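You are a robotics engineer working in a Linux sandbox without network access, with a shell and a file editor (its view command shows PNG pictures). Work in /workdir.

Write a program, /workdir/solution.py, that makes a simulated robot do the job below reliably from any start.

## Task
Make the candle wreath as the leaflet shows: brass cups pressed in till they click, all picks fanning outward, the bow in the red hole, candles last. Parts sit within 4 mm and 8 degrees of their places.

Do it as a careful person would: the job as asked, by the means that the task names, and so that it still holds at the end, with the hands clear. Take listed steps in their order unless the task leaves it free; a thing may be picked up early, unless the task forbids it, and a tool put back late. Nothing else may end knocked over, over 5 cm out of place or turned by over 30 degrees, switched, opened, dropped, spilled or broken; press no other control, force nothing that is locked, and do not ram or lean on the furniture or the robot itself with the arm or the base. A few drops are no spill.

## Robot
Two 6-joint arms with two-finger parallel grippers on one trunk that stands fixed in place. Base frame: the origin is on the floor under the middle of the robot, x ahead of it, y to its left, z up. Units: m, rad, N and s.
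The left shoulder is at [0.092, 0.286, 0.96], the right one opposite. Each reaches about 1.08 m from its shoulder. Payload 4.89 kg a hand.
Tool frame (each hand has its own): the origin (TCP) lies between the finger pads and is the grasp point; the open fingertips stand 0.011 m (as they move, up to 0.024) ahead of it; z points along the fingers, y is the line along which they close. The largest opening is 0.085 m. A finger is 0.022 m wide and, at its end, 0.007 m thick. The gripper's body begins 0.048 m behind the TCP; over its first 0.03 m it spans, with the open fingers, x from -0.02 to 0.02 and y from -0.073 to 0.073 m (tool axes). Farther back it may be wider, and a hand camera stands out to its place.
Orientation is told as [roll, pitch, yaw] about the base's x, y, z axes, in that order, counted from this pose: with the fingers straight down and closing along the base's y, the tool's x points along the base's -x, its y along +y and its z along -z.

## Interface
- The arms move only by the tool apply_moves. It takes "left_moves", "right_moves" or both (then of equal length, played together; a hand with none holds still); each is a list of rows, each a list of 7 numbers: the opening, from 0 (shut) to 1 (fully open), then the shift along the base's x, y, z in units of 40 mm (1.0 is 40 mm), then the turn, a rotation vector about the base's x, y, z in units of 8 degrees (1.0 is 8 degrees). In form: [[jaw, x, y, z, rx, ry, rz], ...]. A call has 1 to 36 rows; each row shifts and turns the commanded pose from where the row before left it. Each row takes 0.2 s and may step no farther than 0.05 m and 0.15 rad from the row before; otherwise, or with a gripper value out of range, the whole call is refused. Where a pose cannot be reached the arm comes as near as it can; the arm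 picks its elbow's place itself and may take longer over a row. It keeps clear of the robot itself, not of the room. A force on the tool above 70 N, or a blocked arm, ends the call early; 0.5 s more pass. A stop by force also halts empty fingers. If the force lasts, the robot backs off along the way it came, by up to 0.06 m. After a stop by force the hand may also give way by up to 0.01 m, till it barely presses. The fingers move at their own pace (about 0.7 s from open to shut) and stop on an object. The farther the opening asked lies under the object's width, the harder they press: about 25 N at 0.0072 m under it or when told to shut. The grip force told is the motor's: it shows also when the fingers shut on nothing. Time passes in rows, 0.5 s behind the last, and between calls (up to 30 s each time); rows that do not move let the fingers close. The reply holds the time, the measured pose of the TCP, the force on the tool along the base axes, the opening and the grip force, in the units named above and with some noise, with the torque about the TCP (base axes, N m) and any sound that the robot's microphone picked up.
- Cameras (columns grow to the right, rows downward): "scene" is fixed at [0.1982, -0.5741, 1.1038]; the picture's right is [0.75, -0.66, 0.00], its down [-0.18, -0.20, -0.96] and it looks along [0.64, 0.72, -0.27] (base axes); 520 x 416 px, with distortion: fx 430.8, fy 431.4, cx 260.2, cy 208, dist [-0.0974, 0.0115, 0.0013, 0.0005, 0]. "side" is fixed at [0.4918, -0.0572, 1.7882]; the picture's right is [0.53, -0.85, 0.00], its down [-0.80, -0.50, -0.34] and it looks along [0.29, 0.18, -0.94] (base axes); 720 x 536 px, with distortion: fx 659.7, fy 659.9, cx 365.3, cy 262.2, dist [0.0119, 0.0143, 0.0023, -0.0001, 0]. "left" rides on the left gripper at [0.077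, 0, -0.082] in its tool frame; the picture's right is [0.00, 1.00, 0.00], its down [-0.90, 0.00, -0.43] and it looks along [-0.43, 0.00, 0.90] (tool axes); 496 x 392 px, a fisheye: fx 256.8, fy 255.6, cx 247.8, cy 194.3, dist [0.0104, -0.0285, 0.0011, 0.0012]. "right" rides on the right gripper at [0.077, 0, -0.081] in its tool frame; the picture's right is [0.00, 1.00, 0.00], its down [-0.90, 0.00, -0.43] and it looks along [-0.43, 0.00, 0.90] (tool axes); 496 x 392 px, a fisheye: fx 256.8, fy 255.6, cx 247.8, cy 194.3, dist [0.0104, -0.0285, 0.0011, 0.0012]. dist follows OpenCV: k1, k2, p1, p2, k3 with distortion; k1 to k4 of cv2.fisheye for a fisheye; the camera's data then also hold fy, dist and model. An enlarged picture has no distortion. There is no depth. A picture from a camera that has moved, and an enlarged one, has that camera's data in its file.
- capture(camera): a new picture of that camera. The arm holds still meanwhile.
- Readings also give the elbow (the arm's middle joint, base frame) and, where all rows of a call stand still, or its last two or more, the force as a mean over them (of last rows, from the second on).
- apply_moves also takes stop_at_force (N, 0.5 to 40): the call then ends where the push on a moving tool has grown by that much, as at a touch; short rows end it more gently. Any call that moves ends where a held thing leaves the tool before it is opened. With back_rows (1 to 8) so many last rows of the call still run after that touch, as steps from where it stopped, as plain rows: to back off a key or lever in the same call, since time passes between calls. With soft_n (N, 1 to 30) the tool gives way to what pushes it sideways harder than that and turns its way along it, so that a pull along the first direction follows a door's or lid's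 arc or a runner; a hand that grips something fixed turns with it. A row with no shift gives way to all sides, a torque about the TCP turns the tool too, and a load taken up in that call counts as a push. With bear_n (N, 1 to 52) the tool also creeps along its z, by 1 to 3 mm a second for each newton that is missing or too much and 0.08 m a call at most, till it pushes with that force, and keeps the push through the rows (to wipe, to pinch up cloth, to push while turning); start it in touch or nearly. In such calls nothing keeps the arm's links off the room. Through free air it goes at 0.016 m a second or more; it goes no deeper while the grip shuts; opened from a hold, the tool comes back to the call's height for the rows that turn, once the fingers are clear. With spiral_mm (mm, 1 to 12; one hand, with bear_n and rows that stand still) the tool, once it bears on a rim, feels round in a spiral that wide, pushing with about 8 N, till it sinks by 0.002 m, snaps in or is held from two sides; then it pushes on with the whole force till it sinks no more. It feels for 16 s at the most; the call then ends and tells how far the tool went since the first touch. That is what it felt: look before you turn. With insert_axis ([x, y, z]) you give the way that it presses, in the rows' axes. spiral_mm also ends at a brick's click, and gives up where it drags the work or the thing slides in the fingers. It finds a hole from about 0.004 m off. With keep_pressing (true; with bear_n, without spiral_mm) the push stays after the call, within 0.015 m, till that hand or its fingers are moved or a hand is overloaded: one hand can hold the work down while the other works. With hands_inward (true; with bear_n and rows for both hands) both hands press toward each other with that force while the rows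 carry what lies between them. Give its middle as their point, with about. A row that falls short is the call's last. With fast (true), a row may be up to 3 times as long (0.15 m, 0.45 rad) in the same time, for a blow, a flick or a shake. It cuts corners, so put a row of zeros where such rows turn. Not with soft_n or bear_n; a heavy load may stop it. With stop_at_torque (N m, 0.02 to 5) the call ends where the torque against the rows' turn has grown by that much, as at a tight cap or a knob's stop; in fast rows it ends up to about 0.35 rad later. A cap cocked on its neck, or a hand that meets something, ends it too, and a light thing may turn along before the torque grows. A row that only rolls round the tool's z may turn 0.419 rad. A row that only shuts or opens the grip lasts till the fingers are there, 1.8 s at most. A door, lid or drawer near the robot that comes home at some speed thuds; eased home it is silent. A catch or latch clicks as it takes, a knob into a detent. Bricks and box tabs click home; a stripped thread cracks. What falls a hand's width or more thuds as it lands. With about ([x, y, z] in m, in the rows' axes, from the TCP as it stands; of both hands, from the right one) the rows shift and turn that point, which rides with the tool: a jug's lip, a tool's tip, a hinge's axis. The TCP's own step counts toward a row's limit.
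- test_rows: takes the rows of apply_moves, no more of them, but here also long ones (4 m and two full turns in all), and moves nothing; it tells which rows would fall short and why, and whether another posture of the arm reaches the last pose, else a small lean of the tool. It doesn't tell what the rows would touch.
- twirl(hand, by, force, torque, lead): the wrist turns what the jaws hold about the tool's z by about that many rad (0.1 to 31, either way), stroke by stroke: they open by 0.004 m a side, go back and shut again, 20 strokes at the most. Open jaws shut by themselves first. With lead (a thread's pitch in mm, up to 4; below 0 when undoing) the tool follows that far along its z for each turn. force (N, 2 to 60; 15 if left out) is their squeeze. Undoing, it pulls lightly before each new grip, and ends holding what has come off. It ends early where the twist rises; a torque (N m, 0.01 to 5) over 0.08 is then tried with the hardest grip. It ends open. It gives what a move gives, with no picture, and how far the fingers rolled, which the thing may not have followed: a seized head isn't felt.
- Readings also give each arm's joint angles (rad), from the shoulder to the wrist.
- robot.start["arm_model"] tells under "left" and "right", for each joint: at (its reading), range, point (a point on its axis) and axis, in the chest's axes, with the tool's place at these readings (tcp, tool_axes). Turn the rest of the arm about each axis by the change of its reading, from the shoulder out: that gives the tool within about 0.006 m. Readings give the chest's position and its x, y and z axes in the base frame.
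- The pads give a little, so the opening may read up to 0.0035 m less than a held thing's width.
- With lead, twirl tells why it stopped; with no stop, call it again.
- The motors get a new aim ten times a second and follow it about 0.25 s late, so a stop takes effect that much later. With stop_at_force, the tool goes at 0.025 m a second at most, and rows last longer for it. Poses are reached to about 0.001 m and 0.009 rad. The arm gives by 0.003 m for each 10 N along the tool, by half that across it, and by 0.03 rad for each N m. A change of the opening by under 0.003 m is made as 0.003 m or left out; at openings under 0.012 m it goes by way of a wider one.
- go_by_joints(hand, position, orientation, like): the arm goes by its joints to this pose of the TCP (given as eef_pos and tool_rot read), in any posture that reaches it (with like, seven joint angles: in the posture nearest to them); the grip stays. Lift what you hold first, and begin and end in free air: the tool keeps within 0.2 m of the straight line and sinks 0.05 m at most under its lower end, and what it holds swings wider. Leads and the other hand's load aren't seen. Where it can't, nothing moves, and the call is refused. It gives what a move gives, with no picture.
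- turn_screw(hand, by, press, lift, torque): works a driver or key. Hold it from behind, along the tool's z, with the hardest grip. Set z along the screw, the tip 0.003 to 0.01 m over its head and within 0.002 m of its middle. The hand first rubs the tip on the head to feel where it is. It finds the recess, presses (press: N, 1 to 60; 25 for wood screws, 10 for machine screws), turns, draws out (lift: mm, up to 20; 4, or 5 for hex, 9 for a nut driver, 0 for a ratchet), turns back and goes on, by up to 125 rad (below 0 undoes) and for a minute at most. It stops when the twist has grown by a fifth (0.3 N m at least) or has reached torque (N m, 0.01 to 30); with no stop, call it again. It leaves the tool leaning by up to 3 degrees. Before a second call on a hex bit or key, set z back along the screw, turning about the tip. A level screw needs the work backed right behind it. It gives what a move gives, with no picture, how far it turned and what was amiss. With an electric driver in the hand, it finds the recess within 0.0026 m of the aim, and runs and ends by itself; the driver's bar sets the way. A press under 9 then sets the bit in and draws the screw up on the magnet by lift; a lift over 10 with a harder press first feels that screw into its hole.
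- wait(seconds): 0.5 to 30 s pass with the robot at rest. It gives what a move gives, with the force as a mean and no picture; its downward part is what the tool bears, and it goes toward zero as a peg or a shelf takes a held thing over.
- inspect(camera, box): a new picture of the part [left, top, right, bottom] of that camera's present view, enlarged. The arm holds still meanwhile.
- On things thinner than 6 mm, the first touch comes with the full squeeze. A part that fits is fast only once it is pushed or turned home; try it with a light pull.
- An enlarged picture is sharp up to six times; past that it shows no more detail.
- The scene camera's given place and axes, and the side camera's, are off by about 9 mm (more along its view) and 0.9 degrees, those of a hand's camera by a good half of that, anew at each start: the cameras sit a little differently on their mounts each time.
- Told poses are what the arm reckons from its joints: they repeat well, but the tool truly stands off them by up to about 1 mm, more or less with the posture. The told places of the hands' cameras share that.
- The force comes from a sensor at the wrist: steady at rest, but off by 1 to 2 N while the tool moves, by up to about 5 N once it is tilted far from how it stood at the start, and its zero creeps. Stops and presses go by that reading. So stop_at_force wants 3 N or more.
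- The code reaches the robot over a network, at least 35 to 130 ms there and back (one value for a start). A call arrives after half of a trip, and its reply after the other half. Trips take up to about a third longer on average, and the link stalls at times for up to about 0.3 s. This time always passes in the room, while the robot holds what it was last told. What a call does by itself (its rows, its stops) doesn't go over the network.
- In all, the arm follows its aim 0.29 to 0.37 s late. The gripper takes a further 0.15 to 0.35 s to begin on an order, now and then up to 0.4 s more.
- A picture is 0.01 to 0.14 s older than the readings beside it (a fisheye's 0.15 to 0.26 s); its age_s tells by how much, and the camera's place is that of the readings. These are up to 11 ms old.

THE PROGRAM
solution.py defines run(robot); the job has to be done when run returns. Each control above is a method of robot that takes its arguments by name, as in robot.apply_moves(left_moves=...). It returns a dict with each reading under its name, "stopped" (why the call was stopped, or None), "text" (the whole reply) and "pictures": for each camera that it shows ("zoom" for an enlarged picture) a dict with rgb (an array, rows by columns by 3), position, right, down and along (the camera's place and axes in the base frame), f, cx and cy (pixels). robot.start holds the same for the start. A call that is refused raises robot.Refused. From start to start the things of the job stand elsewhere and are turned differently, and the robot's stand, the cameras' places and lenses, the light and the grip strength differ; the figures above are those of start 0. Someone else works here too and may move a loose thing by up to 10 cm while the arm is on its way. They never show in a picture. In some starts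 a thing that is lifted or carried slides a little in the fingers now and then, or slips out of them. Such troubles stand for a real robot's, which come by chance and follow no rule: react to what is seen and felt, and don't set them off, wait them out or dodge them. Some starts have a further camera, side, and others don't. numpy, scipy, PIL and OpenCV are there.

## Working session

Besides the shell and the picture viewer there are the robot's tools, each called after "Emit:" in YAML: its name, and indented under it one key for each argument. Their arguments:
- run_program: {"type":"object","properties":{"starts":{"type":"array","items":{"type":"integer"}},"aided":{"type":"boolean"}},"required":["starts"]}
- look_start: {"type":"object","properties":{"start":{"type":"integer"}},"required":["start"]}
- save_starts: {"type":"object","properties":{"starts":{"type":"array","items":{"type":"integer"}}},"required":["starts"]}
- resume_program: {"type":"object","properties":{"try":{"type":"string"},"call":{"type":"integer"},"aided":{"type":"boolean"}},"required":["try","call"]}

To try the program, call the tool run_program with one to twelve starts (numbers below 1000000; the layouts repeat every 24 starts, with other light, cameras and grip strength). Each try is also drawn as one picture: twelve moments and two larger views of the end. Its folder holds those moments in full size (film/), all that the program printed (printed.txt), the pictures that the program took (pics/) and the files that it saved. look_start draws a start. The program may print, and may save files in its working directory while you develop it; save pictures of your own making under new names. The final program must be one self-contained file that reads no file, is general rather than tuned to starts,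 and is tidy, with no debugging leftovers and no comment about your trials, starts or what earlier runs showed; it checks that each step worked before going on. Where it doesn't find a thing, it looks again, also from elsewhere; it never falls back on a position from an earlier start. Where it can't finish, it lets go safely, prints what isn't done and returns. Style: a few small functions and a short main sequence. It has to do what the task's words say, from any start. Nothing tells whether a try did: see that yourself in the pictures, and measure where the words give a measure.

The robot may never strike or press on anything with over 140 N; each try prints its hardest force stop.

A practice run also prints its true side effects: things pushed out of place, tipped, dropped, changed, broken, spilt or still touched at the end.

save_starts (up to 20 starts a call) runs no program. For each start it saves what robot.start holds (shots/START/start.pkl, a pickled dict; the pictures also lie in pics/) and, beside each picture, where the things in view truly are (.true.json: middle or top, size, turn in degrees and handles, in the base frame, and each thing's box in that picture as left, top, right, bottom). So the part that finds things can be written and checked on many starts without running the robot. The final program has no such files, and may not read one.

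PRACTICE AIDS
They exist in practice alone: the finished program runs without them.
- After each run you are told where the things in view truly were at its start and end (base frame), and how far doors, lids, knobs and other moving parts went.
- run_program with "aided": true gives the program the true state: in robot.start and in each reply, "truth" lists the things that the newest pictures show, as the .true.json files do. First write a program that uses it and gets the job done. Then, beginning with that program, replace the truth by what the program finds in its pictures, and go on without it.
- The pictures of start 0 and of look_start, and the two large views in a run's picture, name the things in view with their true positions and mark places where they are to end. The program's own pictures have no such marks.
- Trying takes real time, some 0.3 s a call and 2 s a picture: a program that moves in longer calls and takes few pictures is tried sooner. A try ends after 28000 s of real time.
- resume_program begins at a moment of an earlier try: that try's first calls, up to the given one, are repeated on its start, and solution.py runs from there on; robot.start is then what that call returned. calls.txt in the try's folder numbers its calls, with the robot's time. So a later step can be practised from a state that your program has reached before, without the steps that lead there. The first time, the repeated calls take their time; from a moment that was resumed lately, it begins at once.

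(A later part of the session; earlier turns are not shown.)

```bash
cd /workdir && ls && cat mk.sh && cat src/a_head.py
```

```text
base.py
cal3.npy
col.py
det.py
drops.pkl
drops.py
dv.py
e1.py
e2.py
e3.py
edge.py
final.py
found.pkl
lib.py
mk.sh
mont.py
old
pics
proto.py
proto2.py
ring.py
runs
sh.py
shots
solution.py
src
start0
stray.py
t1.py
t10.py
t11.py
t12.py
t13.py
t14.py
t15.py
t16.py
t17.py
t18.py
t19.py
t2.py
t20.py
t21.py
t22.py
t23.py
t24.py
t25.py
t26.py
t27.py
t28.py
t29.py
t3.py
t30.py
t31.py
t32.py
t33.py
t34.py
t35.py
t4.py
t5.py
t6.py
t7.py
t8.py
t9.py
v
vis0.py
#!/bin/sh
cd /workdir; cat src/[a-f]_*.py > final.py
if [ "$1" = final ]; then cp final.py solution.py; else cat final.py src/z_dev.py $@ > solution.py; fi
python3 -c "import solution" && wc -l final.py
"""Builds the candle wreath from what the two hand cameras see.

Lengths are in metres unless marked mm, angles in degrees. A part's place is the middle
of its foot, and its yaw is the way its spray (foliage or ribbon tails) points.
"""
import functools
import itertools
from collections import Counter
from dataclasses import dataclass, replace

import cv2
import numpy as np
from scipy.optimize import least_squares
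from scipy.spatial.distance import cdist
from scipy.spatial.transform import Rotation

# The leaflet's steps and their holes, counted counter-clockwise from the red hole.
LEAFLET = [("cup", (8, 3, 13)), ("willow", (4, 9, 14)), ("bud", (5, 10, 15)),
           ("fern", (6, 11, 1)), ("berry", (7, 12, 2)), ("bow", (0,)), ("candle", (8, 3, 13))]
RING_RADIUS = 0.095
RING_HEIGHT = 0.024
RACK_TOP = -0.006           # heights from the ring's top
CUP_FLOOR = 0.005
LEAFLET_BEHIND = 0.18       # from the ring's middle to the leaflet's stand
TRAVEL = 0.12               # height over the ring at which the empty hand clears all parts
FULL_OPEN = 0.085
UP = np.array([0.0, 0.0, 1.0])


class Trouble(Exception):
    """A step cannot be finished."""


# ---------------------------------------------------------------- geometry

def mm(values):
    return np.asarray(values, float) / 1000


def wrap(angle):
    return (angle + 180) % 360 - 180


def unit(v):
    return v / np.linalg.norm(v, axis=-1, keepdims=True)


@functools.lru_cache(maxsize=4096)
def turn(yaw, tilt=0.0, roll=0.0):
    """Rotation matrix; a positive tilt swings a downward pointer towards the yaw."""
    return Rotation.from_euler("ZYX", [yaw, -tilt, roll], degrees=True).as_matrix()


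def angles_of(axes):
    """The yaw, tilt and roll of a rotation matrix."""
    return np.degrees([np.arctan2(axes[1, 0], axes[0, 0]), np.arcsin(axes[2, 0].clip(-1, 1)),
                       np.arctan2(axes[2, 1], axes[2, 2])])


def slant_of(axes):
    return np.degrees(np.arccos(axes[2, 2].clip(-1, 1)))


def tool_axes(*angles):
    return turn(*angles) * [-1, 1, -1]


def circle(count):
    angle = np.arange(count) * 2 * np.pi / count
    return np.stack([np.cos(angle), np.sin(angle), 0 * angle], axis=1)


def grid(*axes):
    return np.stack(np.meshgrid(*axes), axis=-1).reshape(-1, len(axes))


def square(reach, count):
    return grid(*[np.linspace(-reach, reach, count)] * 2, [0])


def peak(places, scores):
    """The place of the best score, smoothed over its near equals, and that score."""
    weight = np.exp((scores - scores.max()) / 0.015)
    return weight @ places / weight.sum(), scores.max()


def holes(ring):
    """The 16 holes of a ring given as x, y, z of its top's middle and the red hole's bearing."""
    return ring[:3] + RING_RADIUS * circle(16) @ turn(ring[3]).T


# ---------------------------------------------------------------- the parts' shapes (mm)

# An outline's points are given across the view, away from the camera and up the part's axis.
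ARC = np.linspace(0.25, np.pi - 0.25, 10)


def rim(radius, height):
    """The half of a rim that faces the camera; with a negative radius the other half."""
    return [[(radius * np.cos(angle), -radius * np.sin(angle), height) for angle in ARC]]


def dome(radius, height):
    return [[(radius * np.cos(angle), 0.4 * radius * np.sin(angle),
              height + 0.92 * radius * np.sin(angle)) for angle in ARC]]


def sides(radius, low, high):
    return [np.linspace((x, 0, low), (x, 0, high), len(ARC)) for x in (radius, -radius)]


def mirrored(*points):
    return [(x, side * y, *rest) for x, y, *rest in points for side in (1, -1)]


def discs(radius, *heights):
    return np.vstack([radius * circle(6) + height * UP for height in heights])


def beads(radius, *heights):
    return [(0, 0, height, radius) for height in heights]


@dataclass
class Shape:
    colour: str
    width: float            # between the fingers
    grips: tuple            # fingertips over the foot; all but the first for a fallen part only
    pivot: float            # height about which it can swing in the fingers
    rests: tuple            # slants at which it can be set down on the board
    bulk: list              # balls that enclose it: x, y, z, radius
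    core: np.ndarray        # points of its colour round the axis
    outline: list           # edges round the axis
    ends: list              # edges that show in the hand, all with their colour on the same side
    end_colours: tuple
    peg: float = 14         # length under the foot
    socket: float = 0       # depth of the foot in its hole
    base: list = None       # further edges that show when it has fallen
    spray: list = None      # points of its colour off the axis
    gaps: list = None       # points beside the spray
    leaves: tuple = None    # the spray's height, and the degrees its middle lies off the yaw


FOLIAGE = ("collar", "green", "teal")
PICK = Shape(
    "", width=14, grips=(18, 13), pivot=31, rests=(12, 35, 60),
    bulk=beads(7.2, 3, 12, 21, 30) + beads(4, -10) + [(16, 0, 6, 7), (62, 0, 11, 10)]
    + mirrored((28, 3, 8, 10), (42, 8, 11, 10), (56, 13, 11, 10)),
    core=discs(4, 31),
    outline=rim(8.2, 0) + rim(6, 4.5) + sides(6.2, 5, 22) + rim(6, 27.3) + rim(5.8, 34)
    + rim(-6.2, 34.3),
    ends=rim(2.3, -12.8) + rim(8.2, 0.3) + [rim(6, 3)[0][::-1]], end_colours=FOLIAGE,
    base=sides(3.5, -11, -3),
    spray=mirrored((22, 3, 6), (32, 8, 6), (42, 3, 6), (42, 10, 6), (52, 3, 6), (52, 14, 6),
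                   (60, 3, 6)),
    gaps=mirrored((-14, 4, 31), (-9, 11, 31), (0, 14, 31), (18, 22, 6), (35, 27, 6), (55, 31, 6),
                  (82, 10, 6)))
SHAPES = {
    "willow": replace(PICK, colour="teal", leaves=(10.5, -1.4)),
    "bud": replace(PICK, colour="white", leaves=(7.5, 0.3)),
    "fern": replace(PICK, colour="green", leaves=(7.5, -0.5)),
    "berry": replace(PICK, colour="red", leaves=(11, 0.9)),
    "bow": Shape(
        "red", width=17, grips=(19, -6), pivot=33, rests=(12, 35, 60),
        bulk=beads(8.5, 7, 22, 36.5) + beads(4, -10) + [(16, 0, 34, 6)]
        + mirrored((22, 14, 42, 6), (32, 26, 46, 8), (24, 20, 32, 8), (28, 7, 16, 7),
                   (42, 12, 7, 8), (60, 20, 4, 8)),
        core=discs(4, 20, 40),
        outline=rim(8.3, 0) + sides(7, 5, 20) + sides(8.5, 29, 42) + rim(-7.8, 44.6),
        ends=rim(2.3, -12.8), end_colours=FOLIAGE, base=sides(3.5, -11, -3),
        spray=mirrored((30, 8, 14), (42, 12, 9), (52, 15, 6), (60, 18, 4), (18, 14, 38)),
        gaps=mirrored((-18, 5, 38), (-16, 12, 20), (52, 1, 6), (62, 3, 4), (60, 31, 4),
                      (78, 20, 4)),
        leaves=(6, 0)),
    "cup": Shape(
        "brass", width=28, grips=(5,), pivot=14, rests=(45, 90),
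        bulk=beads(14, 8) + beads(4, -10), core=discs(10, 20),
        outline=rim(16.2, 2) + sides(14, 5, 20) + rim(-14, 21.5) + rim(-10.8, 20.6)
        + rim(12.2, 21.6),
        ends=rim(16.2, 2) + rim(-14, 21.5), end_colours=("brass",),
        base=sides(3.5, -11, -3) + rim(16.2, 0)),
    "candle": Shape(
        "white", width=21, grips=(50,), pivot=62, rests=(0, 90), peg=0, socket=17,
        bulk=beads(10.5, 10.5, 25, 40, 55, 70, 85), core=discs(6, 70, 85),
        outline=rim(13, 17) + sides(10.5, 22, 50) + sides(10.5, 52, 80) + rim(-8.6, 91.5),
        ends=rim(10.5, 0), end_colours=("white", "wood"),
        base=rim(10.5, 0) + rim(-10.5, 0) + sides(10.5, 2, 22) + dome(10.5, 82)
        + sides(0.7, 94, 98)),
}


@dataclass(eq=False)
class Part:
    kind: str
    at: np.ndarray
    yaw: float = 0.0
    hole: int = None        # the ring's hole that it stands in
    lie: np.ndarray = None  # its axes, if it stands in neither a rack nor the ring
    score: float = 0.0

    @property
    def shape(self):
        return SHAPES[self.kind]

    @property
    def loose(self):
        return self.lie is not None

    @property
    def axes(self):
        """The spray's weight tips a pick in its hole, and the ring's holes have more play."""
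        lean = 0.0 if self.shape.spray is None else 2.5 if self.hole is None else 7.5
        return self.lie if self.loose else turn(self.yaw, -lean)

    def point(self, offsets):
        return self.at + mm(offsets) @ self.axes.T

    @property
    def balls(self):
        bulk = np.array(self.shape.bulk)
        return np.c_[self.point(bulk[:, :3]), mm(bulk[:, 3])]


def balls_of(parts):
    return np.vstack([np.zeros((0, 4))] + [part.balls for part in parts])
```

```bash
cd /workdir && cat src/b_vision.py
```

```text
# ---------------------------------------------------------------- pictures

# Colours as logarithms of red/green, blue/green and green, each taken against the board's wood.
SHADES = {
    "red": [(0.7, 0.18, -1.0), (1.0, 0.25, -1.4)],
    "teal": [(-0.52, 0.22, -0.3), (-0.8, 0.23, -0.2)],
    "green": [(-0.33, -0.22, -0.3), (-0.6, -0.48, -0.1)],
    "white": [(-0.15, 0.24, 0.1), (-0.07, 0.13, -0.2), (-0.2, 0.18, -0.4)],
    "brass": [(0.14, -0.55, 0.0), (0.17, -0.9, -0.5)],
    "collar": [(-0.32, -0.03, -1.2)],
    "wood": [(0.0, 0.0, 0.0), (0.07, -0.13, -0.4), (0.04, -0.08, -1.0)],
    "ring": [(0.13, 0.12, -0.8)],
    "table": [(-0.42, 0.55, -0.3), (-0.45, 0.6, -1.0)],
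    "floor": [(0.5, -0.45, -0.8)],
    "hand": [(-0.12, 0.2, -1.5)],
}


def camera_axes(pic):
    return np.stack([pic["right"], pic["down"], pic["along"]], axis=1)


def remount(pic, error):
    """The picture with its camera shifted and turned by a mounting error."""
    axes = camera_axes(pic)
    right, down, along = (axes @ Rotation.from_rotvec(error[3:]).as_matrix()).T
    return dict(pic, position=pic["position"] + axes @ error[:3], right=right, down=down,
                along=along)


def project(pic, points):
    local = (np.asarray(points) - pic["position"]) @ camera_axes(pic)
    scale = 1 / local[..., 2]
    if pic.get("model") == "fisheye":
        off_axis = np.hypot(local[..., 0], local[..., 1]) + 1e-12
        angle = np.arctan2(off_axis, local[..., 2])
        scale = angle * np.polyval([*pic["dist"][::-1], 1], angle ** 2) / off_axis
    focal = [pic["f"], pic.get("fy", pic["f"])]
    return local[..., :2] * scale[..., None] * focal + [pic["cx"], pic["cy"]]


def fisheye_rays(pic, pixels):
    flat = (pixels - [pic["cx"], pic["cy"]]) / [pic["f"], pic["fy"]]
    angle = bent = np.linalg.norm(flat, axis=1) + 1e-9
    for _ in range(8):
        angle = bent / np.polyval([*pic["dist"][::-1], 1], angle ** 2)
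    return np.c_[flat * (np.sin(angle) / bent)[:, None], np.cos(angle)] @ camera_axes(pic).T


def sample(pic, layer, points):
    """A layer of the picture at rows of points in the room; zero outside the picture."""
    pixels = project(pic, points).astype(np.float32)
    rows = pixels.reshape(len(pixels), -1, 2)
    values = [cv2.remap(layer, rows[i:i + 30000], None, cv2.INTER_LINEAR)
              for i in range(0, len(rows), 30000)]
    return np.concatenate(values).reshape(pixels.shape[:-1] + layer.shape[2:])


def colour_layers(rgb, wood):
    """For each shade, how likely each pixel is to have it."""
    log = np.log((cv2.GaussianBlur(rgb.astype(np.float32), (0, 0), 0.7) + 6) / (wood + 6))
    red, green, blue = log.astype(np.float32).transpose(2, 0, 1)
    off = np.array([np.min([(red - green - r) ** 2 + (blue - green - b) ** 2
                            + 0.04 * (green - g) ** 2 for r, b, g in shades], axis=0)
                    for shades in SHADES.values()])
    likely = np.exp((off.min(axis=0) - off) / 0.012)
    return dict(zip(SHADES, likely / likely.sum(axis=0)))


def edge_layer(rgb, blur):
    """Edge strength (0 to 1) and direction, with the angle doubled so that the sign drops out."""
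    smooth = cv2.GaussianBlur(np.log(rgb.astype(np.float32) + 15), (0, 0), blur)
    down, across = np.gradient(smooth, axis=(0, 1))
    edge = ((across + 1j * down) ** 2).sum(axis=2)
    edge /= abs(edge) + (0.06 / blur) ** 2
    return np.dstack([edge.real, edge.imag]).astype(np.float32)


# ---------------------------------------------------------------- the ring

def dark_spots(pic):
    """Where the rays through small dark spots meet a level one metre under the camera."""
    grey = np.log(pic["rgb"].max(axis=2).astype(np.float32) + 20)
    dip = np.max([cv2.GaussianBlur(grey, (0, 0), 1.8 * size) - cv2.GaussianBlur(grey, (0, 0), size)
                  for size in (1.2, 1.8, 2.7, 4)], axis=0)
    rows, columns = np.nonzero((dip == cv2.dilate(dip, np.ones((7, 7)))) & (dip > 0.12))
    rays = fisheye_rays(pic, np.c_[columns, rows][np.argsort(-dip[rows, columns])[:150]])
    rays = rays[rays[:, 2] < -0.3]
    return (rays[:, 0] + 1j * rays[:, 1]) / -rays[:, 2]


def spot_ring(pic):
    """A first guess at the ring from the best circle of 16 dark spots, or None."""
    spots, steps = dark_spots(pic), np.exp(2j * np.pi * np.arange(16) / 16)
    best, fit = 9, None
    for spot in spots:
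        spokes = (spots - spot) / (steps[3] - 1)
        spokes = spokes[(abs(spokes) > RING_RADIUS / 0.7) & (abs(spokes) < RING_RADIUS / 0.12)]
        for spoke in spokes:
            misses = abs((spot + spoke * (steps - 1))[:, None] - spots) / abs(spoke)
            score = np.exp(-(misses.min(axis=1) / 0.08) ** 2).sum()
            if score > best:
                hit = misses.min(axis=1) < 0.1
                best, fit = score, np.polyfit(steps[hit], spots[misses.argmin(axis=1)[hit]], 1)
    if fit is None:
        return None
    spoke, middle = fit
    middle = pic["position"] + RING_RADIUS / abs(spoke) * np.array([middle.real, middle.imag, -1])
    return np.r_[middle, np.degrees(np.angle(spoke))]


def red_hole(pics, ring):
    """The number of the red hole: the one that has the three yellow ones where the cups go."""
    marks = holes(ring)[:, None] + 0.0095 * circle(16)
    red, green, _ = sum(np.median(sample(pic, pic["rgb"], marks), axis=1) for pic in pics).T
    return np.argmax(red - 2 * green + sum(np.roll(green, -hole) for hole in LEAFLET[0][1]) / 3)


def hole_middle(pic, guess, reach):
    """The middle of a hole's round rim near the guess, or None."""
    grey = cv2.GaussianBlur(pic["rgb"].max(axis=2).astype(np.float32), (0, 0), 0.7)
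    rim, radii = circle(32), np.arange(0.004, 0.007, 0.0001)
    places = (guess + square(reach, 41))[:, None]
    contrast = sample(pic, grey, places + 0.0067 * rim) - sample(pic, grey, places + 0.0043 * rim)
    middle = places[contrast.mean(axis=1).argmax(), 0]
    for _ in range(2):
        spokes = sample(pic, grey, middle + radii[:, None] * rim[:, None])
        rise = np.gradient(spokes, axis=1).clip(0) ** 4 + 1e-9
        edge = rise @ radii / rise.sum(axis=1)
        fit = np.linalg.lstsq(rim + UP, edge, rcond=None)[0]
        middle = middle + fit * [1, 1, 0]
    is_round = np.std(edge - (rim + UP) @ fit) < 0.0003 and abs(fit[2] - 0.0055) < 0.0006
    return middle if is_round else None


def fit_ring(pics, ring):
    """The ring and the camera's mounting error that suit the holes in all pictures, or None."""
    def misfit(state, seen):
        offs = [project(remount(pic, state[4:]), holes(state)[numbers]) - pixels
                for pic, numbers, pixels in seen]
        return np.r_[np.concatenate(offs).ravel(), state[4:7] / 0.003, state[7:] / 0.008]

    state = np.r_[ring, np.zeros(6)]
    for reach in (0.017, 0.003):
        seen = []
        for pic in pics:
            view = remount(pic, state[4:])
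            middles = [hole_middle(view, hole, reach) for hole in holes(state)]
            numbers = [i for i, middle in enumerate(middles) if middle is not None]
            if len(numbers) > 3:
                seen.append((pic, numbers, project(view, [middles[i] for i in numbers])))
        if len(seen) < 3:
            return None
        state = least_squares(misfit, state, args=(seen,), loss="soft_l1", f_scale=0.5,
                              x_scale="jac").x
    return (state[:4], state[4:]) if np.median(abs(misfit(state, seen))) < 1 else None


# ---------------------------------------------------------------- the parts

def colour_share(pics, colour, points):
    """For each row of points, the share of those in sight that have the colour."""
    have = sum(sample(pic, pic[colour], points) for pic in pics).mean(axis=-1)
    in_sight = sum(sample(pic, pic["clear"], points) for pic in pics).mean(axis=-1)
    return have / (in_sight + 0.1 * len(pics) ** 0.5)


def trace(pic, outline, feet, axis):
    """An outline's points for each place of the foot, and its direction in the picture there."""
    axis = np.broadcast_to(axis, feet.shape)
    across = unit(np.cross(axis, feet + 0.02 * axis - pic["position"]))
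    frames = np.stack([across, np.cross(across, axis), axis], axis=1)
    points = feet[:, None, None] + mm(outline) @ frames[:, None]
    along = np.gradient(project(pic, points) @ [1, 1j], axis=-1)
    return points, along / abs(along)


def outline_score(pic, outline, feet, axis):
    """How well the picture's edges run along an outline, for each place of the foot."""
    points, along = trace(pic, outline, feet, axis)
    return -(sample(pic, pic["edges"], points) @ [1, 1j] / along ** 2).real.mean(axis=(1, 2))


def ends_score(pic, shape, feet, axes):
    """How well the part's colour stops at its ends, for each place of its foot and its axis."""
    layer = cv2.GaussianBlur(sum(pic[colour] for colour in shape.end_colours), (0, 0), 2.5)
    slope = 6 * np.dstack(np.gradient(layer))
    points, along = trace(pic, shape.ends, feet, axes)
    return -(sample(pic, slope, points) @ [1j, 1] / along).imag.mean(axis=(1, 2))


def candidates(pics, kind, feet):
    """The likeliest places for a kind of part, by its colour, its outline and its spray."""
    shape = SHAPES[kind]
    scores = colour_share(pics, shape.colour, feet[:, None] + mm(shape.core))
    feet, scores = feet[scores > 0.45], scores[scores > 0.45]
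    if not len(feet):
        return []
    in_sight = [sample(pic, pic["clear"], feet[:, None] + mm(shape.core)).mean(axis=1)
                for pic in pics]
    scores = scores * sum(weight * outline_score(pic, shape.outline, feet, UP)
                          for pic, weight in zip(pics, in_sight)) / (sum(in_sight) + 0.3)
    yaws = np.zeros(len(feet))
    if shape.spray:
        def share(points, yaw):
            return colour_share(pics, shape.colour, feet[:, None] + mm(points) @ turn(yaw).T)
        fans = np.array([share(shape.spray, yaw) - share(shape.gaps, yaw)
                         for yaw in range(0, 360, 5)])
        yaws, scores = 5.0 * fans.argmax(axis=0), scores * fans.max(axis=0).clip(0)
    return [Part(kind, feet[i], yaws[i], score=scores[i]) for i in np.flatnonzero(scores > 0.1)]


def find_parts(pics, ring, wanted):
    """The best matches outside the ring for the wanted kinds, no two of them in one place."""
    cells = grid(np.arange(-0.2, LEAFLET_BEHIND, 0.003), np.arange(-0.46, 0.46, 0.003), [0])
    cells = ring[:3] + cells[np.linalg.norm(cells, axis=1) > 0.14] @ turn(ring[3] + 180).T
    matches = [part for kind in set(wanted)
               for part in candidates(pics, kind, cells + UP * (RACK_TOP - mm(SHAPES[kind].socket)))]
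    found = []
    for part in sorted(matches, key=lambda part: -part.score):
        if (sum(other.kind == part.kind for other in found) < wanted.count(part.kind)
                and all(np.linalg.norm((part.at - other.at)[:2]) > 0.04 for other in found)):
            found.append(part)
    return found


def spray_yaw(pic, part):
    """The yaw that centres the part's spray, or None if no spray shows."""
    (height, skew), yaw = part.shape.leaves, part.yaw
    points = grid(np.linspace(30, 70, 20), np.linspace(-28, 28, 57), [height])
    for _ in range(4):
        places = replace(part, yaw=yaw).point(points)
        x, y, _ = points[sample(pic, pic[part.shape.colour], places[None])[0] > 0.5].T
        if len(x) < 0.15 * len(points):
            return None
        yaw += np.degrees(x @ y / (x @ x))
    return yaw - skew


def locate(pic, part):
    """The part with its foot where a close-up shows it, at the same height, or None."""
    at, axis = part.at, part.axes[:, 2]
    for reach in (0.01, 0.0012):
        feet = at + square(reach, 27)
        at, score = peak(feet, outline_score(pic, part.shape.outline, feet, axis))
    colour = sample(pic, pic[part.shape.colour], (at + mm(part.shape.core) @ part.axes.T)[None])
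    return replace(part, at=at, score=score) if score > 0.5 and colour.mean() > 0.3 else None


def shift_in_hand(pic, shape, foot, axes, pad_axis):
    """The foot and axes of a held part, which may have sunk or, by its bead, swung in the pads."""
    swings = np.linspace(-12, 60, 73) if shape.bulk is PICK.bulk else [0]
    trials = grid(np.linspace(-20, 4, 49), swings, [-0.7, 0, 0.7])

    def moved(trials):
        swung = Rotation.from_rotvec(trials[:, 1:2] * pad_axis, degrees=True).as_matrix() @ axes
        return foot + mm((axes - swung)[..., 2] * shape.pivot + trials[:, :1] * UP
                         + trials[:, 2:] * pad_axis), swung

    feet, swung = moved(trials)
    scores = ends_score(pic, shape, feet, swung[..., 2])
    best, score = peak(trials, scores - 0.01 * abs(trials[:, :2] / [2, 8]).sum(axis=1))
    (new_foot,), (new_axes,) = moved(best[None])
    tip_shift = np.linalg.norm(new_foot - foot - mm(shape.peg) * (new_axes - axes)[:, 2])
    return (new_foot, new_axes) if score > 0.25 and tip_shift > 0.003 else (foot, axes)


# ---------------------------------------------------------------- a fallen part

def colour_hulls(pics, colour, cells, ring, others):
    """For each cell, how far all views agree that it has the colour, and that or the foliage's.
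    Views that have other parts in line with it, or the room behind it, do not count."""
    total, balls = 0, balls_of(others)
    for pic in pics:
        free = pic["clear"].copy()
        sizes = pic["f"] * (balls[:, 3] + 0.003) / cdist(balls[:, :3], [pic["position"]])[:, 0]
        for pixel, size in zip(project(pic, balls[:, :3]).clip(-999, 9999), sizes):
            cv2.circle(free, [int(value) for value in pixel], int(size), 0.0, -1)
        shares = np.dstack([pic[colour], sum(pic[shade] for shade in {colour, *FOLIAGE})])
        layers = np.dstack([np.log(shares / 0.15 + 1), np.ones_like(free)]) * free[..., None]
        rays = cells - pic["position"]
        behind = cells[..., 0] + rays[..., 0] / rays[..., 2] * (ring[2] - cells[..., 2])
        total += sample(pic, layers, cells) * (abs(behind - ring[0]) < 0.21)[..., None]
    return 0.15 * np.expm1(total[..., :2] / (total[..., 2:] + 0.5))


def climb(score, places, turns, rng):
    """The best pose that many starting poses lead to by ever smaller random steps."""
    for spread in np.geomspace(1, 0.05, 22):
        steps = spread * rng.normal(size=(20 * len(places), 6))
        steps[::20] = 0
        steps[1::10] = rng.uniform(-15, 15, (len(steps) // 10, 1)) * np.eye(6)[5]
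        places = places.repeat(20, axis=0) + 0.003 * steps[:, :3]
        turns = turns.repeat(20, axis=0) @ Rotation.from_rotvec(0.2 * steps[:, 3:]).as_matrix()
        scores = score(places, turns).reshape(-1, 20)
        best = 20 * np.arange(len(scores)) + scores.argmax(axis=1)
        best = best[np.argsort(-scores.max(axis=1))[:int(0.8 * len(best)) + 1]]
        places, turns = places[best], turns[best]
    return places[0], turns[0], scores.max()


def find_loose(pics, kind, around, reach, ring, others):
    """The best match for a part that may lie in any way near a point, or None."""
    shape, rng = SHAPES[kind], np.random.default_rng(0)
    corner = np.r_[around[:2] - reach, ring[2] - 0.036]
    size = (np.array([2 * reach, 2 * reach, 0.15]) / 0.002).astype(int)
    cells = corner + 0.002 * np.moveaxis(np.indices(size), 0, -1)
    hulls = colour_hulls(pics, shape.colour, cells, ring, others)
    middle, balls = mm(shape.core.mean(axis=0)), np.array(shape.bulk)
    shell = (balls[:, None, :3] + (balls[:, None, 3:] + 9) * [*np.eye(3), *-np.eye(3)])
    shell = shell[(cdist(shell.reshape(-1, 3), balls[:, :3]) - balls[:, 3] > 8.5)
                  .all(axis=1).reshape(-1, 6)]
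    body = [*shape.spray, (0, 0, -10), (0, 0, -4), (0, 0, 1)] if shape.spray else balls[:, :3]

    def colours(places, turns):
        def share(points, hull):
            points = places[:, None] + (mm(points) - middle) @ turns.transpose(0, 2, 1)
            index = ((points - corner) / 0.002 + 0.5).astype(int).clip(0, size - 1)
            return hulls[(*index.T, hull)].mean(axis=0)
        return (np.sqrt(share(shape.core, 0) * share(body, 1))
                * (1 - 1.5 * share(shell, 0)).clip(0) * (1 + 0.1 * turns[:, 2, 2]))

    def colours_and_edges(places, turns):
        sight = [sample(pic, pic["clear"], places[None])[0] for pic in pics]
        edges = sum(weight * outline_score(pic, shape.outline + shape.base, places - turns @ middle,
                                           turns[..., 2]) for pic, weight in zip(pics, sight))
        return np.sqrt(colours(places, turns)) * (edges / (sum(sight) + 0.5)).clip(0)

    cells = cells[hulls[..., 0] > 0.4]
    if not len(cells):
        return None
    places, turns = rng.choice(cells, 200000), Rotation.random(200000, rng).as_matrix()
    best = np.argsort(-colours(places, turns))[:400]
    place, axes, score = climb(colours_and_edges, places[best], turns[best], rng)
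    if not shape.spray:
        axes = turn(np.degrees(np.arctan2(axes[1, 2], axes[0, 2])), -slant_of(axes))
    return Part(kind, place - axes @ middle, angles_of(axes)[0], lie=axes, score=score)
```

```bash
cd /workdir && cat src/c_arm.py src/d_plan.py
```

```text
# ---------------------------------------------------------------- an arm and its camera

class Arm:
    """Poses are x, y, z of the TCP and the yaw, tilt and roll of the tool."""

    def __init__(self, robot, name):
        self.robot, self.name, self.side = robot, name, 1 if name == "left" else -1
        self.shoulder = np.add(robot.start["arm_model"][name]["point"][0],
                               robot.start["chest position"])
        self.clicks = 0
        self.read(robot.start)
        self.aim, self.goal = self.pose.copy(), self.pose.copy()
        self.start_place, self.start_axes = self.place, self.axes
        self.opening, self.parked = FULL_OPEN, False
        self.ring, self.wood, self.mount = None, None, np.zeros(6)

    def read(self, reply):
        roll, pitch, yaw = np.degrees(reply[self.name + "_tool_rot"])
        self.place = np.array(reply[self.name + "_eef_pos"])
        self.axes = tool_axes(yaw, -pitch, roll)
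        self.pose = self.pose_of(self.place, self.axes)
        self.width = reply[self.name + "_gripper_width"]
        self.clicks += "snap" in reply["text"]

    def bearing(self, place, axes=tool_axes(0)):
        """The way the arm points to reach a pose."""
        x, y, _ = place - 0.242 * axes[:, 2] - self.shoulder
        return np.degrees(np.arctan2(y, x) + self.side * np.arcsin(min(1, 0.134 / np.hypot(x, y))))

    def forearm_end(self, place, axes):
        """Where the forearm ends at a pose, the axis of the joint there, and the arm's stretch."""
        ahead, left, _ = turn(round(self.bearing(place, axes))).T
        end = place - 0.242 * axes[:, 2] - 0.1 * unit(np.cross(axes[:, 2], left))
        return end, self.side * left, np.hypot(*np.array([ahead, UP]) @ (end - self.shoulder))

    def pose_of(self, place, axes):
        yaw, tilt, roll = angles_of(axes * [-1, 1, -1])
        bearing = self.bearing(place, axes)
        return np.r_[place, bearing + wrap(yaw - bearing), tilt, roll]

    def rows_to(self, pose, step):
        change = pose - self.aim
        count = int(max(np.linalg.norm(change[:3]) / step, np.linalg.norm(change[3:]) / 7)) + 1
        turns = [turn(*angles[3:]) for angles in np.linspace(self.aim, pose, count + 1)]
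        self.aim = pose.copy()
        return [[*(change[:3] / count / 0.04),
                 *Rotation.from_matrix(new @ old.T).as_rotvec(degrees=True) / 8]
                for old, new in zip(turns, turns[1:])]

    def go(self, *poses, opening=None, step=0.04, rest=1, **options):
        """Moves through poses, or places with the tool turned as it is; returns the last reply."""
        self.opening = self.opening if opening is None else opening
        self.parked, rows = False, []
        for pose in poses:
            self.goal = np.r_[pose, self.goal[len(pose):]]
            rows += self.rows_to(self.goal, step)
        rows = [[self.opening / FULL_OPEN, *map(float, row)] for row in rows + [[0] * 6] * rest]
        for first in range(0, len(rows), 36):
            options[self.name + "_moves"] = rows[first:first + 36]
            reply = self.robot.apply_moves(**options)
            self.read(reply)
            if reply["stopped"] or "out of reach" in reply["text"] or "bear_n" in options:
                self.aim, self.goal = self.pose.copy(), self.pose.copy()
                return reply
        if poses and rest:
            lag = self.pose - self.aim
            self.aim += lag if np.linalg.norm(lag[:3]) > 0.002 else lag / 2
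        return reply

    def travel(self, *poses, **options):
        """A move through free air."""
        stopped = self.go(*poses, **options)["stopped"]
        if stopped:
            raise Trouble(f"the {self.name} arm was stopped: {stopped}")

    def park(self):
        if not self.parked:
            self.travel([0.5, 0.48 * self.side, 1.03, 0, 0, 0])
        self.parked = True

    def face(self, point, yaw, tilt, distance):
        """Points the camera at a point, tilting more if that is needed to reach; True if done."""
        for tilt in range(tilt, 45, 4):
            axes = tool_axes(yaw, tilt)
            place = point - axes @ (distance * np.array([-0.33, 0, 0.94]) + [0.077, 0, -0.082])
            if self.ring is not None:
                place[2] = max(place[2], self.ring[2] + TRAVEL + 0.02)
            if self.forearm_end(place, axes)[2] < 0.8:
                self.travel([*place, yaw, tilt, 0])
                return True
        return False

    def picture(self, point=None, half=85):
        """The camera's whole view, or so many pixels round a point enlarged."""
        if point is None:
            pic = self.robot.capture(camera=self.name)["pictures"][self.name]
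        else:
            as_at_start = self.start_place + self.start_axes @ self.axes.T @ (point - self.place)
            whole = self.robot.start["pictures"][self.name]
            size = np.array(whole["rgb"].shape[1::-1]) - 1
            middle = project(whole, as_at_start).clip(0, size)
            box = np.r_[(middle - half).clip(0), (middle + half).clip(0, size)]
            pic = self.robot.inspect(camera=self.name, box=[int(edge) for edge in box])
            pic = pic["pictures"]["zoom"]
        pic = remount(pic, self.mount)
        if self.wood is not None:
            pic.update(colour_layers(pic["rgb"], self.wood))
            pic["clear"] = 1 - pic["hand"]
            pic["edges"] = edge_layer(pic["rgb"], 0.9 if point is None else 1.3)
        return pic


# ---------------------------------------------------------------- choosing a grip

@dataclass
class Bench:
    arms: list
    parts: list = ()
    racks: list = ()        # balls

    @property
    def ring(self):
        return self.arms[0].ring

    def others(self, part):
        return [other for other in self.parts if other is not part]

    def obstacles(self, part):
        """Balls for all that the hand has to keep off while it handles the part."""
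        ring = np.c_[self.ring[:3] + RING_RADIUS * circle(32) - 0.02 * UP, np.full(32, 0.02)]
        return np.vstack([ring, *self.racks, balls_of(self.others(part))])

    def clear_for(self, arm):
        self.arms[arm is self.arms[0]].park()


def rack_balls(parts, level):
    """Balls along the racks, which join the parts that stand close together."""
    return [(*place, level + RACK_TOP - 0.012, 0.012)
            for one, other in itertools.combinations_with_replacement(parts, 2)
            if np.linalg.norm((one.at - other.at)[:2]) < 0.086
            for place in np.linspace(one.at[:2], other.at[:2], 1 if one is other else 6)]


def opening_for(part):
    return (part.shape.width + 13) / 1000


@functools.cache
def hand_balls(opening):
    """Balls for the fingers, the gripper's body, the camera and the wrist, in the tool's frame."""
    finger = [(0, 24), (7, 24), (13, 15), (15, 0), (17, -12), (20, -25), (31, -25)]
    points = mirrored(*[(x, 500 * opening + y, z) for x in (-11, 0, 11) for y, z in finger])
    points += [(x, y, -48) for x in (-20, 20) for y in (-70, -35, 0, 35, 70)]
    points += [(77 + 0.9 * a + 0.43 * back, y, -82 + 0.43 * a - 0.9 * back)
               for a in (-24, 0, 24) for y in (-24, 0, 24) for back in (-3, 28)]
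    return mm([(*point, 0) for point in points] + beads(40, -115, -160, -205) + beads(55, -250))


def clearance(places, radii, obstacles):
    """The least gap between balls that come down from above and the obstacles."""
    beside = cdist(places[:, :2], obstacles[:, :2]) - obstacles[:, 3]
    above = places[:, 2:] - obstacles[:, 2] - obstacles[:, 3]
    gaps = np.hypot(beside.clip(0), above.clip(0)) + np.maximum(beside, above).clip(max=0)
    return (gaps.min(axis=1) - radii).min()


def pose_cost(arm, pose, part, obstacles):
    """Grows as a pose at a part nears the arm's limits or obstacles; over 100 if it meets them."""
    place, (yaw, tilt, roll) = pose[:3], pose[3:]
    if abs(tilt) > 60 or abs(roll) > 16:
        return np.inf
    axes, hand = tool_axes(yaw, tilt, roll), hand_balls(opening_for(part))
    twist, stretch = yaw - arm.bearing(place, axes), arm.forearm_end(place + 0.08 * UP, axes)[2]
    end, joint, _ = arm.forearm_end(place, axes)
    places = np.vstack([place + hand[:, :3] @ axes.T, end + np.outer([0, 0.06, 0.12], joint)])
    radii, own = np.r_[hand[:, 3], [0.055] * 3], part.balls
    floor = min(arm.ring[2] - RING_HEIGHT, (own[:, 2] - own[:, 3]).min() + 0.002)
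    if stretch > 0.805 or abs(twist) > 160 or (places[:, 2] - radii).min() < floor + 0.001:
        return np.inf
    own = own[np.array(part.shape.bulk)[:, 0] > 0]
    gap = min(clearance(places, radii, np.vstack([obstacles, own])),
              arm.ring[0] + LEAFLET_BEHIND + 0.02 - (places[:, 0] + radii / 2).max())
    return (60 * max(0, stretch - 0.76) + (max(0, 0.008 - gap) / 0.004) ** 2 + 100 * (gap < 0)
            + (twist / 160) ** 2 + 12 * max(0, -arm.side * place[1]) + ((tilt - 10) / 30) ** 2)


def grips(part, into_ring):
    """The tool's place and axes for each way to grip the part, with a cost for odd ones.
    On its way into the ring a pick's peg has to be in sight and the bow's knot square."""
    shape, yaws, tilts = part.shape, range(0, 360, 15), (0, 10, 15, 20, 25, 30, 35)
    if part.loose:
        tilts = range(0, 56, 5) if into_ring and shape.spray else range(-120, 121, 10)
    if into_ring and shape.spray:
        yaws = [180] if part.kind == "bow" else range(-60, 61, 10)
    heights, lifts = (shape.grips, (0, 3, 6, 9, 12)) if part.loose else (shape.grips[:1], [0])
    for yaw, tilt, height, lift in itertools.product(yaws, tilts, heights, lifts):
        tool = tool_axes(yaw, tilt)
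        pads = [-5 if part.kind == "bow" else 0, 0, height + abs(tool[2]) @ [11, 0, 12]]
        odd = np.sin(np.radians(yaw)) ** 2 * bool(shape.spray) + lift / 3
        yield part.point(pads - 12 * tool[:, 2]) + mm(lift) * UP, part.axes @ tool, odd


def grasp_of(part, place, axes):
    """The part's foot and axes in the frame of a tool whose pads have squared it."""
    axis = unit(part.axes[:, 2] @ axes * [1, 0, 1])
    across = unit(np.cross(axis, part.axes[:, 0] @ axes))
    return (part.at - place) @ axes * [1, 0, 1], np.c_[np.cross(across, axis), across, axis]


def put_pose(arm, grasp, goal):
    """The tool's pose that has the held part at its goal."""
    axes = goal.axes @ grasp[1].T
    return arm.pose_of(goal.at - axes @ grasp[0], axes)


def best_put(arm, grasp, goals, obstacles, yaw):
    """The cost of the goal that suits a grasp best, coming from a yaw of the tool, and the goal."""
    def cost(goal):
        pose = put_pose(arm, grasp, goal)
        detour = 20 + slant_of(goal.axes) / 5 if goal.hole is None else 0
        return pose_cost(arm, pose, goal, obstacles) + ((pose[3] - yaw) / 120) ** 2 + detour
    return min(zip(map(cost, goals), goals), key=lambda pair: pair[0])


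def seat_of(ring, kind, hole):
    return holes(ring)[hole] + UP * (CUP_FLOOR if kind == "candle" else 0)


def goals_in(ring, kind, hole):
    """Where a part belongs. In the flat-sided holes a pick creeps away from the diagonals, so
    those next to a diagonal start turned a little towards it."""
    outward = ring[3] + 22.5 * hole + (0, 4, 0, -4)[hole % 4]
    return [Part(kind, seat_of(ring, kind, hole), yaw, hole, turn(yaw))
            for yaw in ([outward] if SHAPES[kind].spray else range(0, 360, 20))]


def resting_places(ring, kind):
    """Ways to set a part down on the board inside the ring."""
    places = []
    for yaw, slant in itertools.product(range(0, 360, 40), SHAPES[kind].rests):
        part = Part(kind, np.zeros(3), yaw, lie=turn(yaw, -slant))
        x, y, z, radius = part.balls.T
        at = ring[:3] - [x.mean(), y.mean(), RING_HEIGHT + (z - radius).min()]
        places += [replace(part, at=at + shift) for shift in (0, *(0.025 * circle(4)))]
    return places


@dataclass
class Plan:
    cost: float
    arm: Arm
    pose: np.ndarray = None
    goal: Part = None


def plan_move(bench, arms, part, hole, shake=0):
    """The arm and the grip that bring a part to its hole, or else to a resting place from which
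    it can be gripped better. Shake brings other grips forward after one has failed."""
    obstacles, rng = bench.obstacles(part), np.random.default_rng(shake)
    best = Plan(np.inf, min(arms, key=lambda arm: -arm.side * part.at[1]))
    for into_ring, arm in itertools.product((True, False), arms):
        if not into_ring and best.cost < 20:
            break
        goals = (goals_in(arm.ring, part.kind, hole) if into_ring
                 else resting_places(arm.ring, part.kind))
        takes = []
        for place, axes, odd in grips(part, into_ring):
            if axes[2, 2] < -0.5 and abs(axes[2, 1]) < 0.28:
                pose = arm.pose_of(place, axes)
                cost = pose_cost(arm, pose, part, obstacles) + odd + shake * rng.random()
                takes.append((cost, pose, grasp_of(part, place, axes)))
        for cost, pose, grasp in sorted(takes, key=lambda take: take[0])[:150]:
            if cost + (0 if into_ring else 20) < best.cost:
                put_cost, goal = best_put(arm, grasp, goals, obstacles, pose[3])
                best = min(best, Plan(cost + put_cost, arm, pose, goal), key=lambda plan: plan.cost)
    return best


def choose(bench, kind, free_holes):
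    """The part for the first hole that leaves good grips for the other holes too."""
    spare = [part for part in bench.parts if part.kind == kind and part.hole is None]
    costs = {(part, hole): min(plan_move(bench, bench.arms, part, hole).cost, 1000)
             for part in spare for hole in free_holes}
    return min(itertools.permutations(spare),
               key=lambda order: sum(costs[pair] for pair in zip(order, free_holes)))[0]
```

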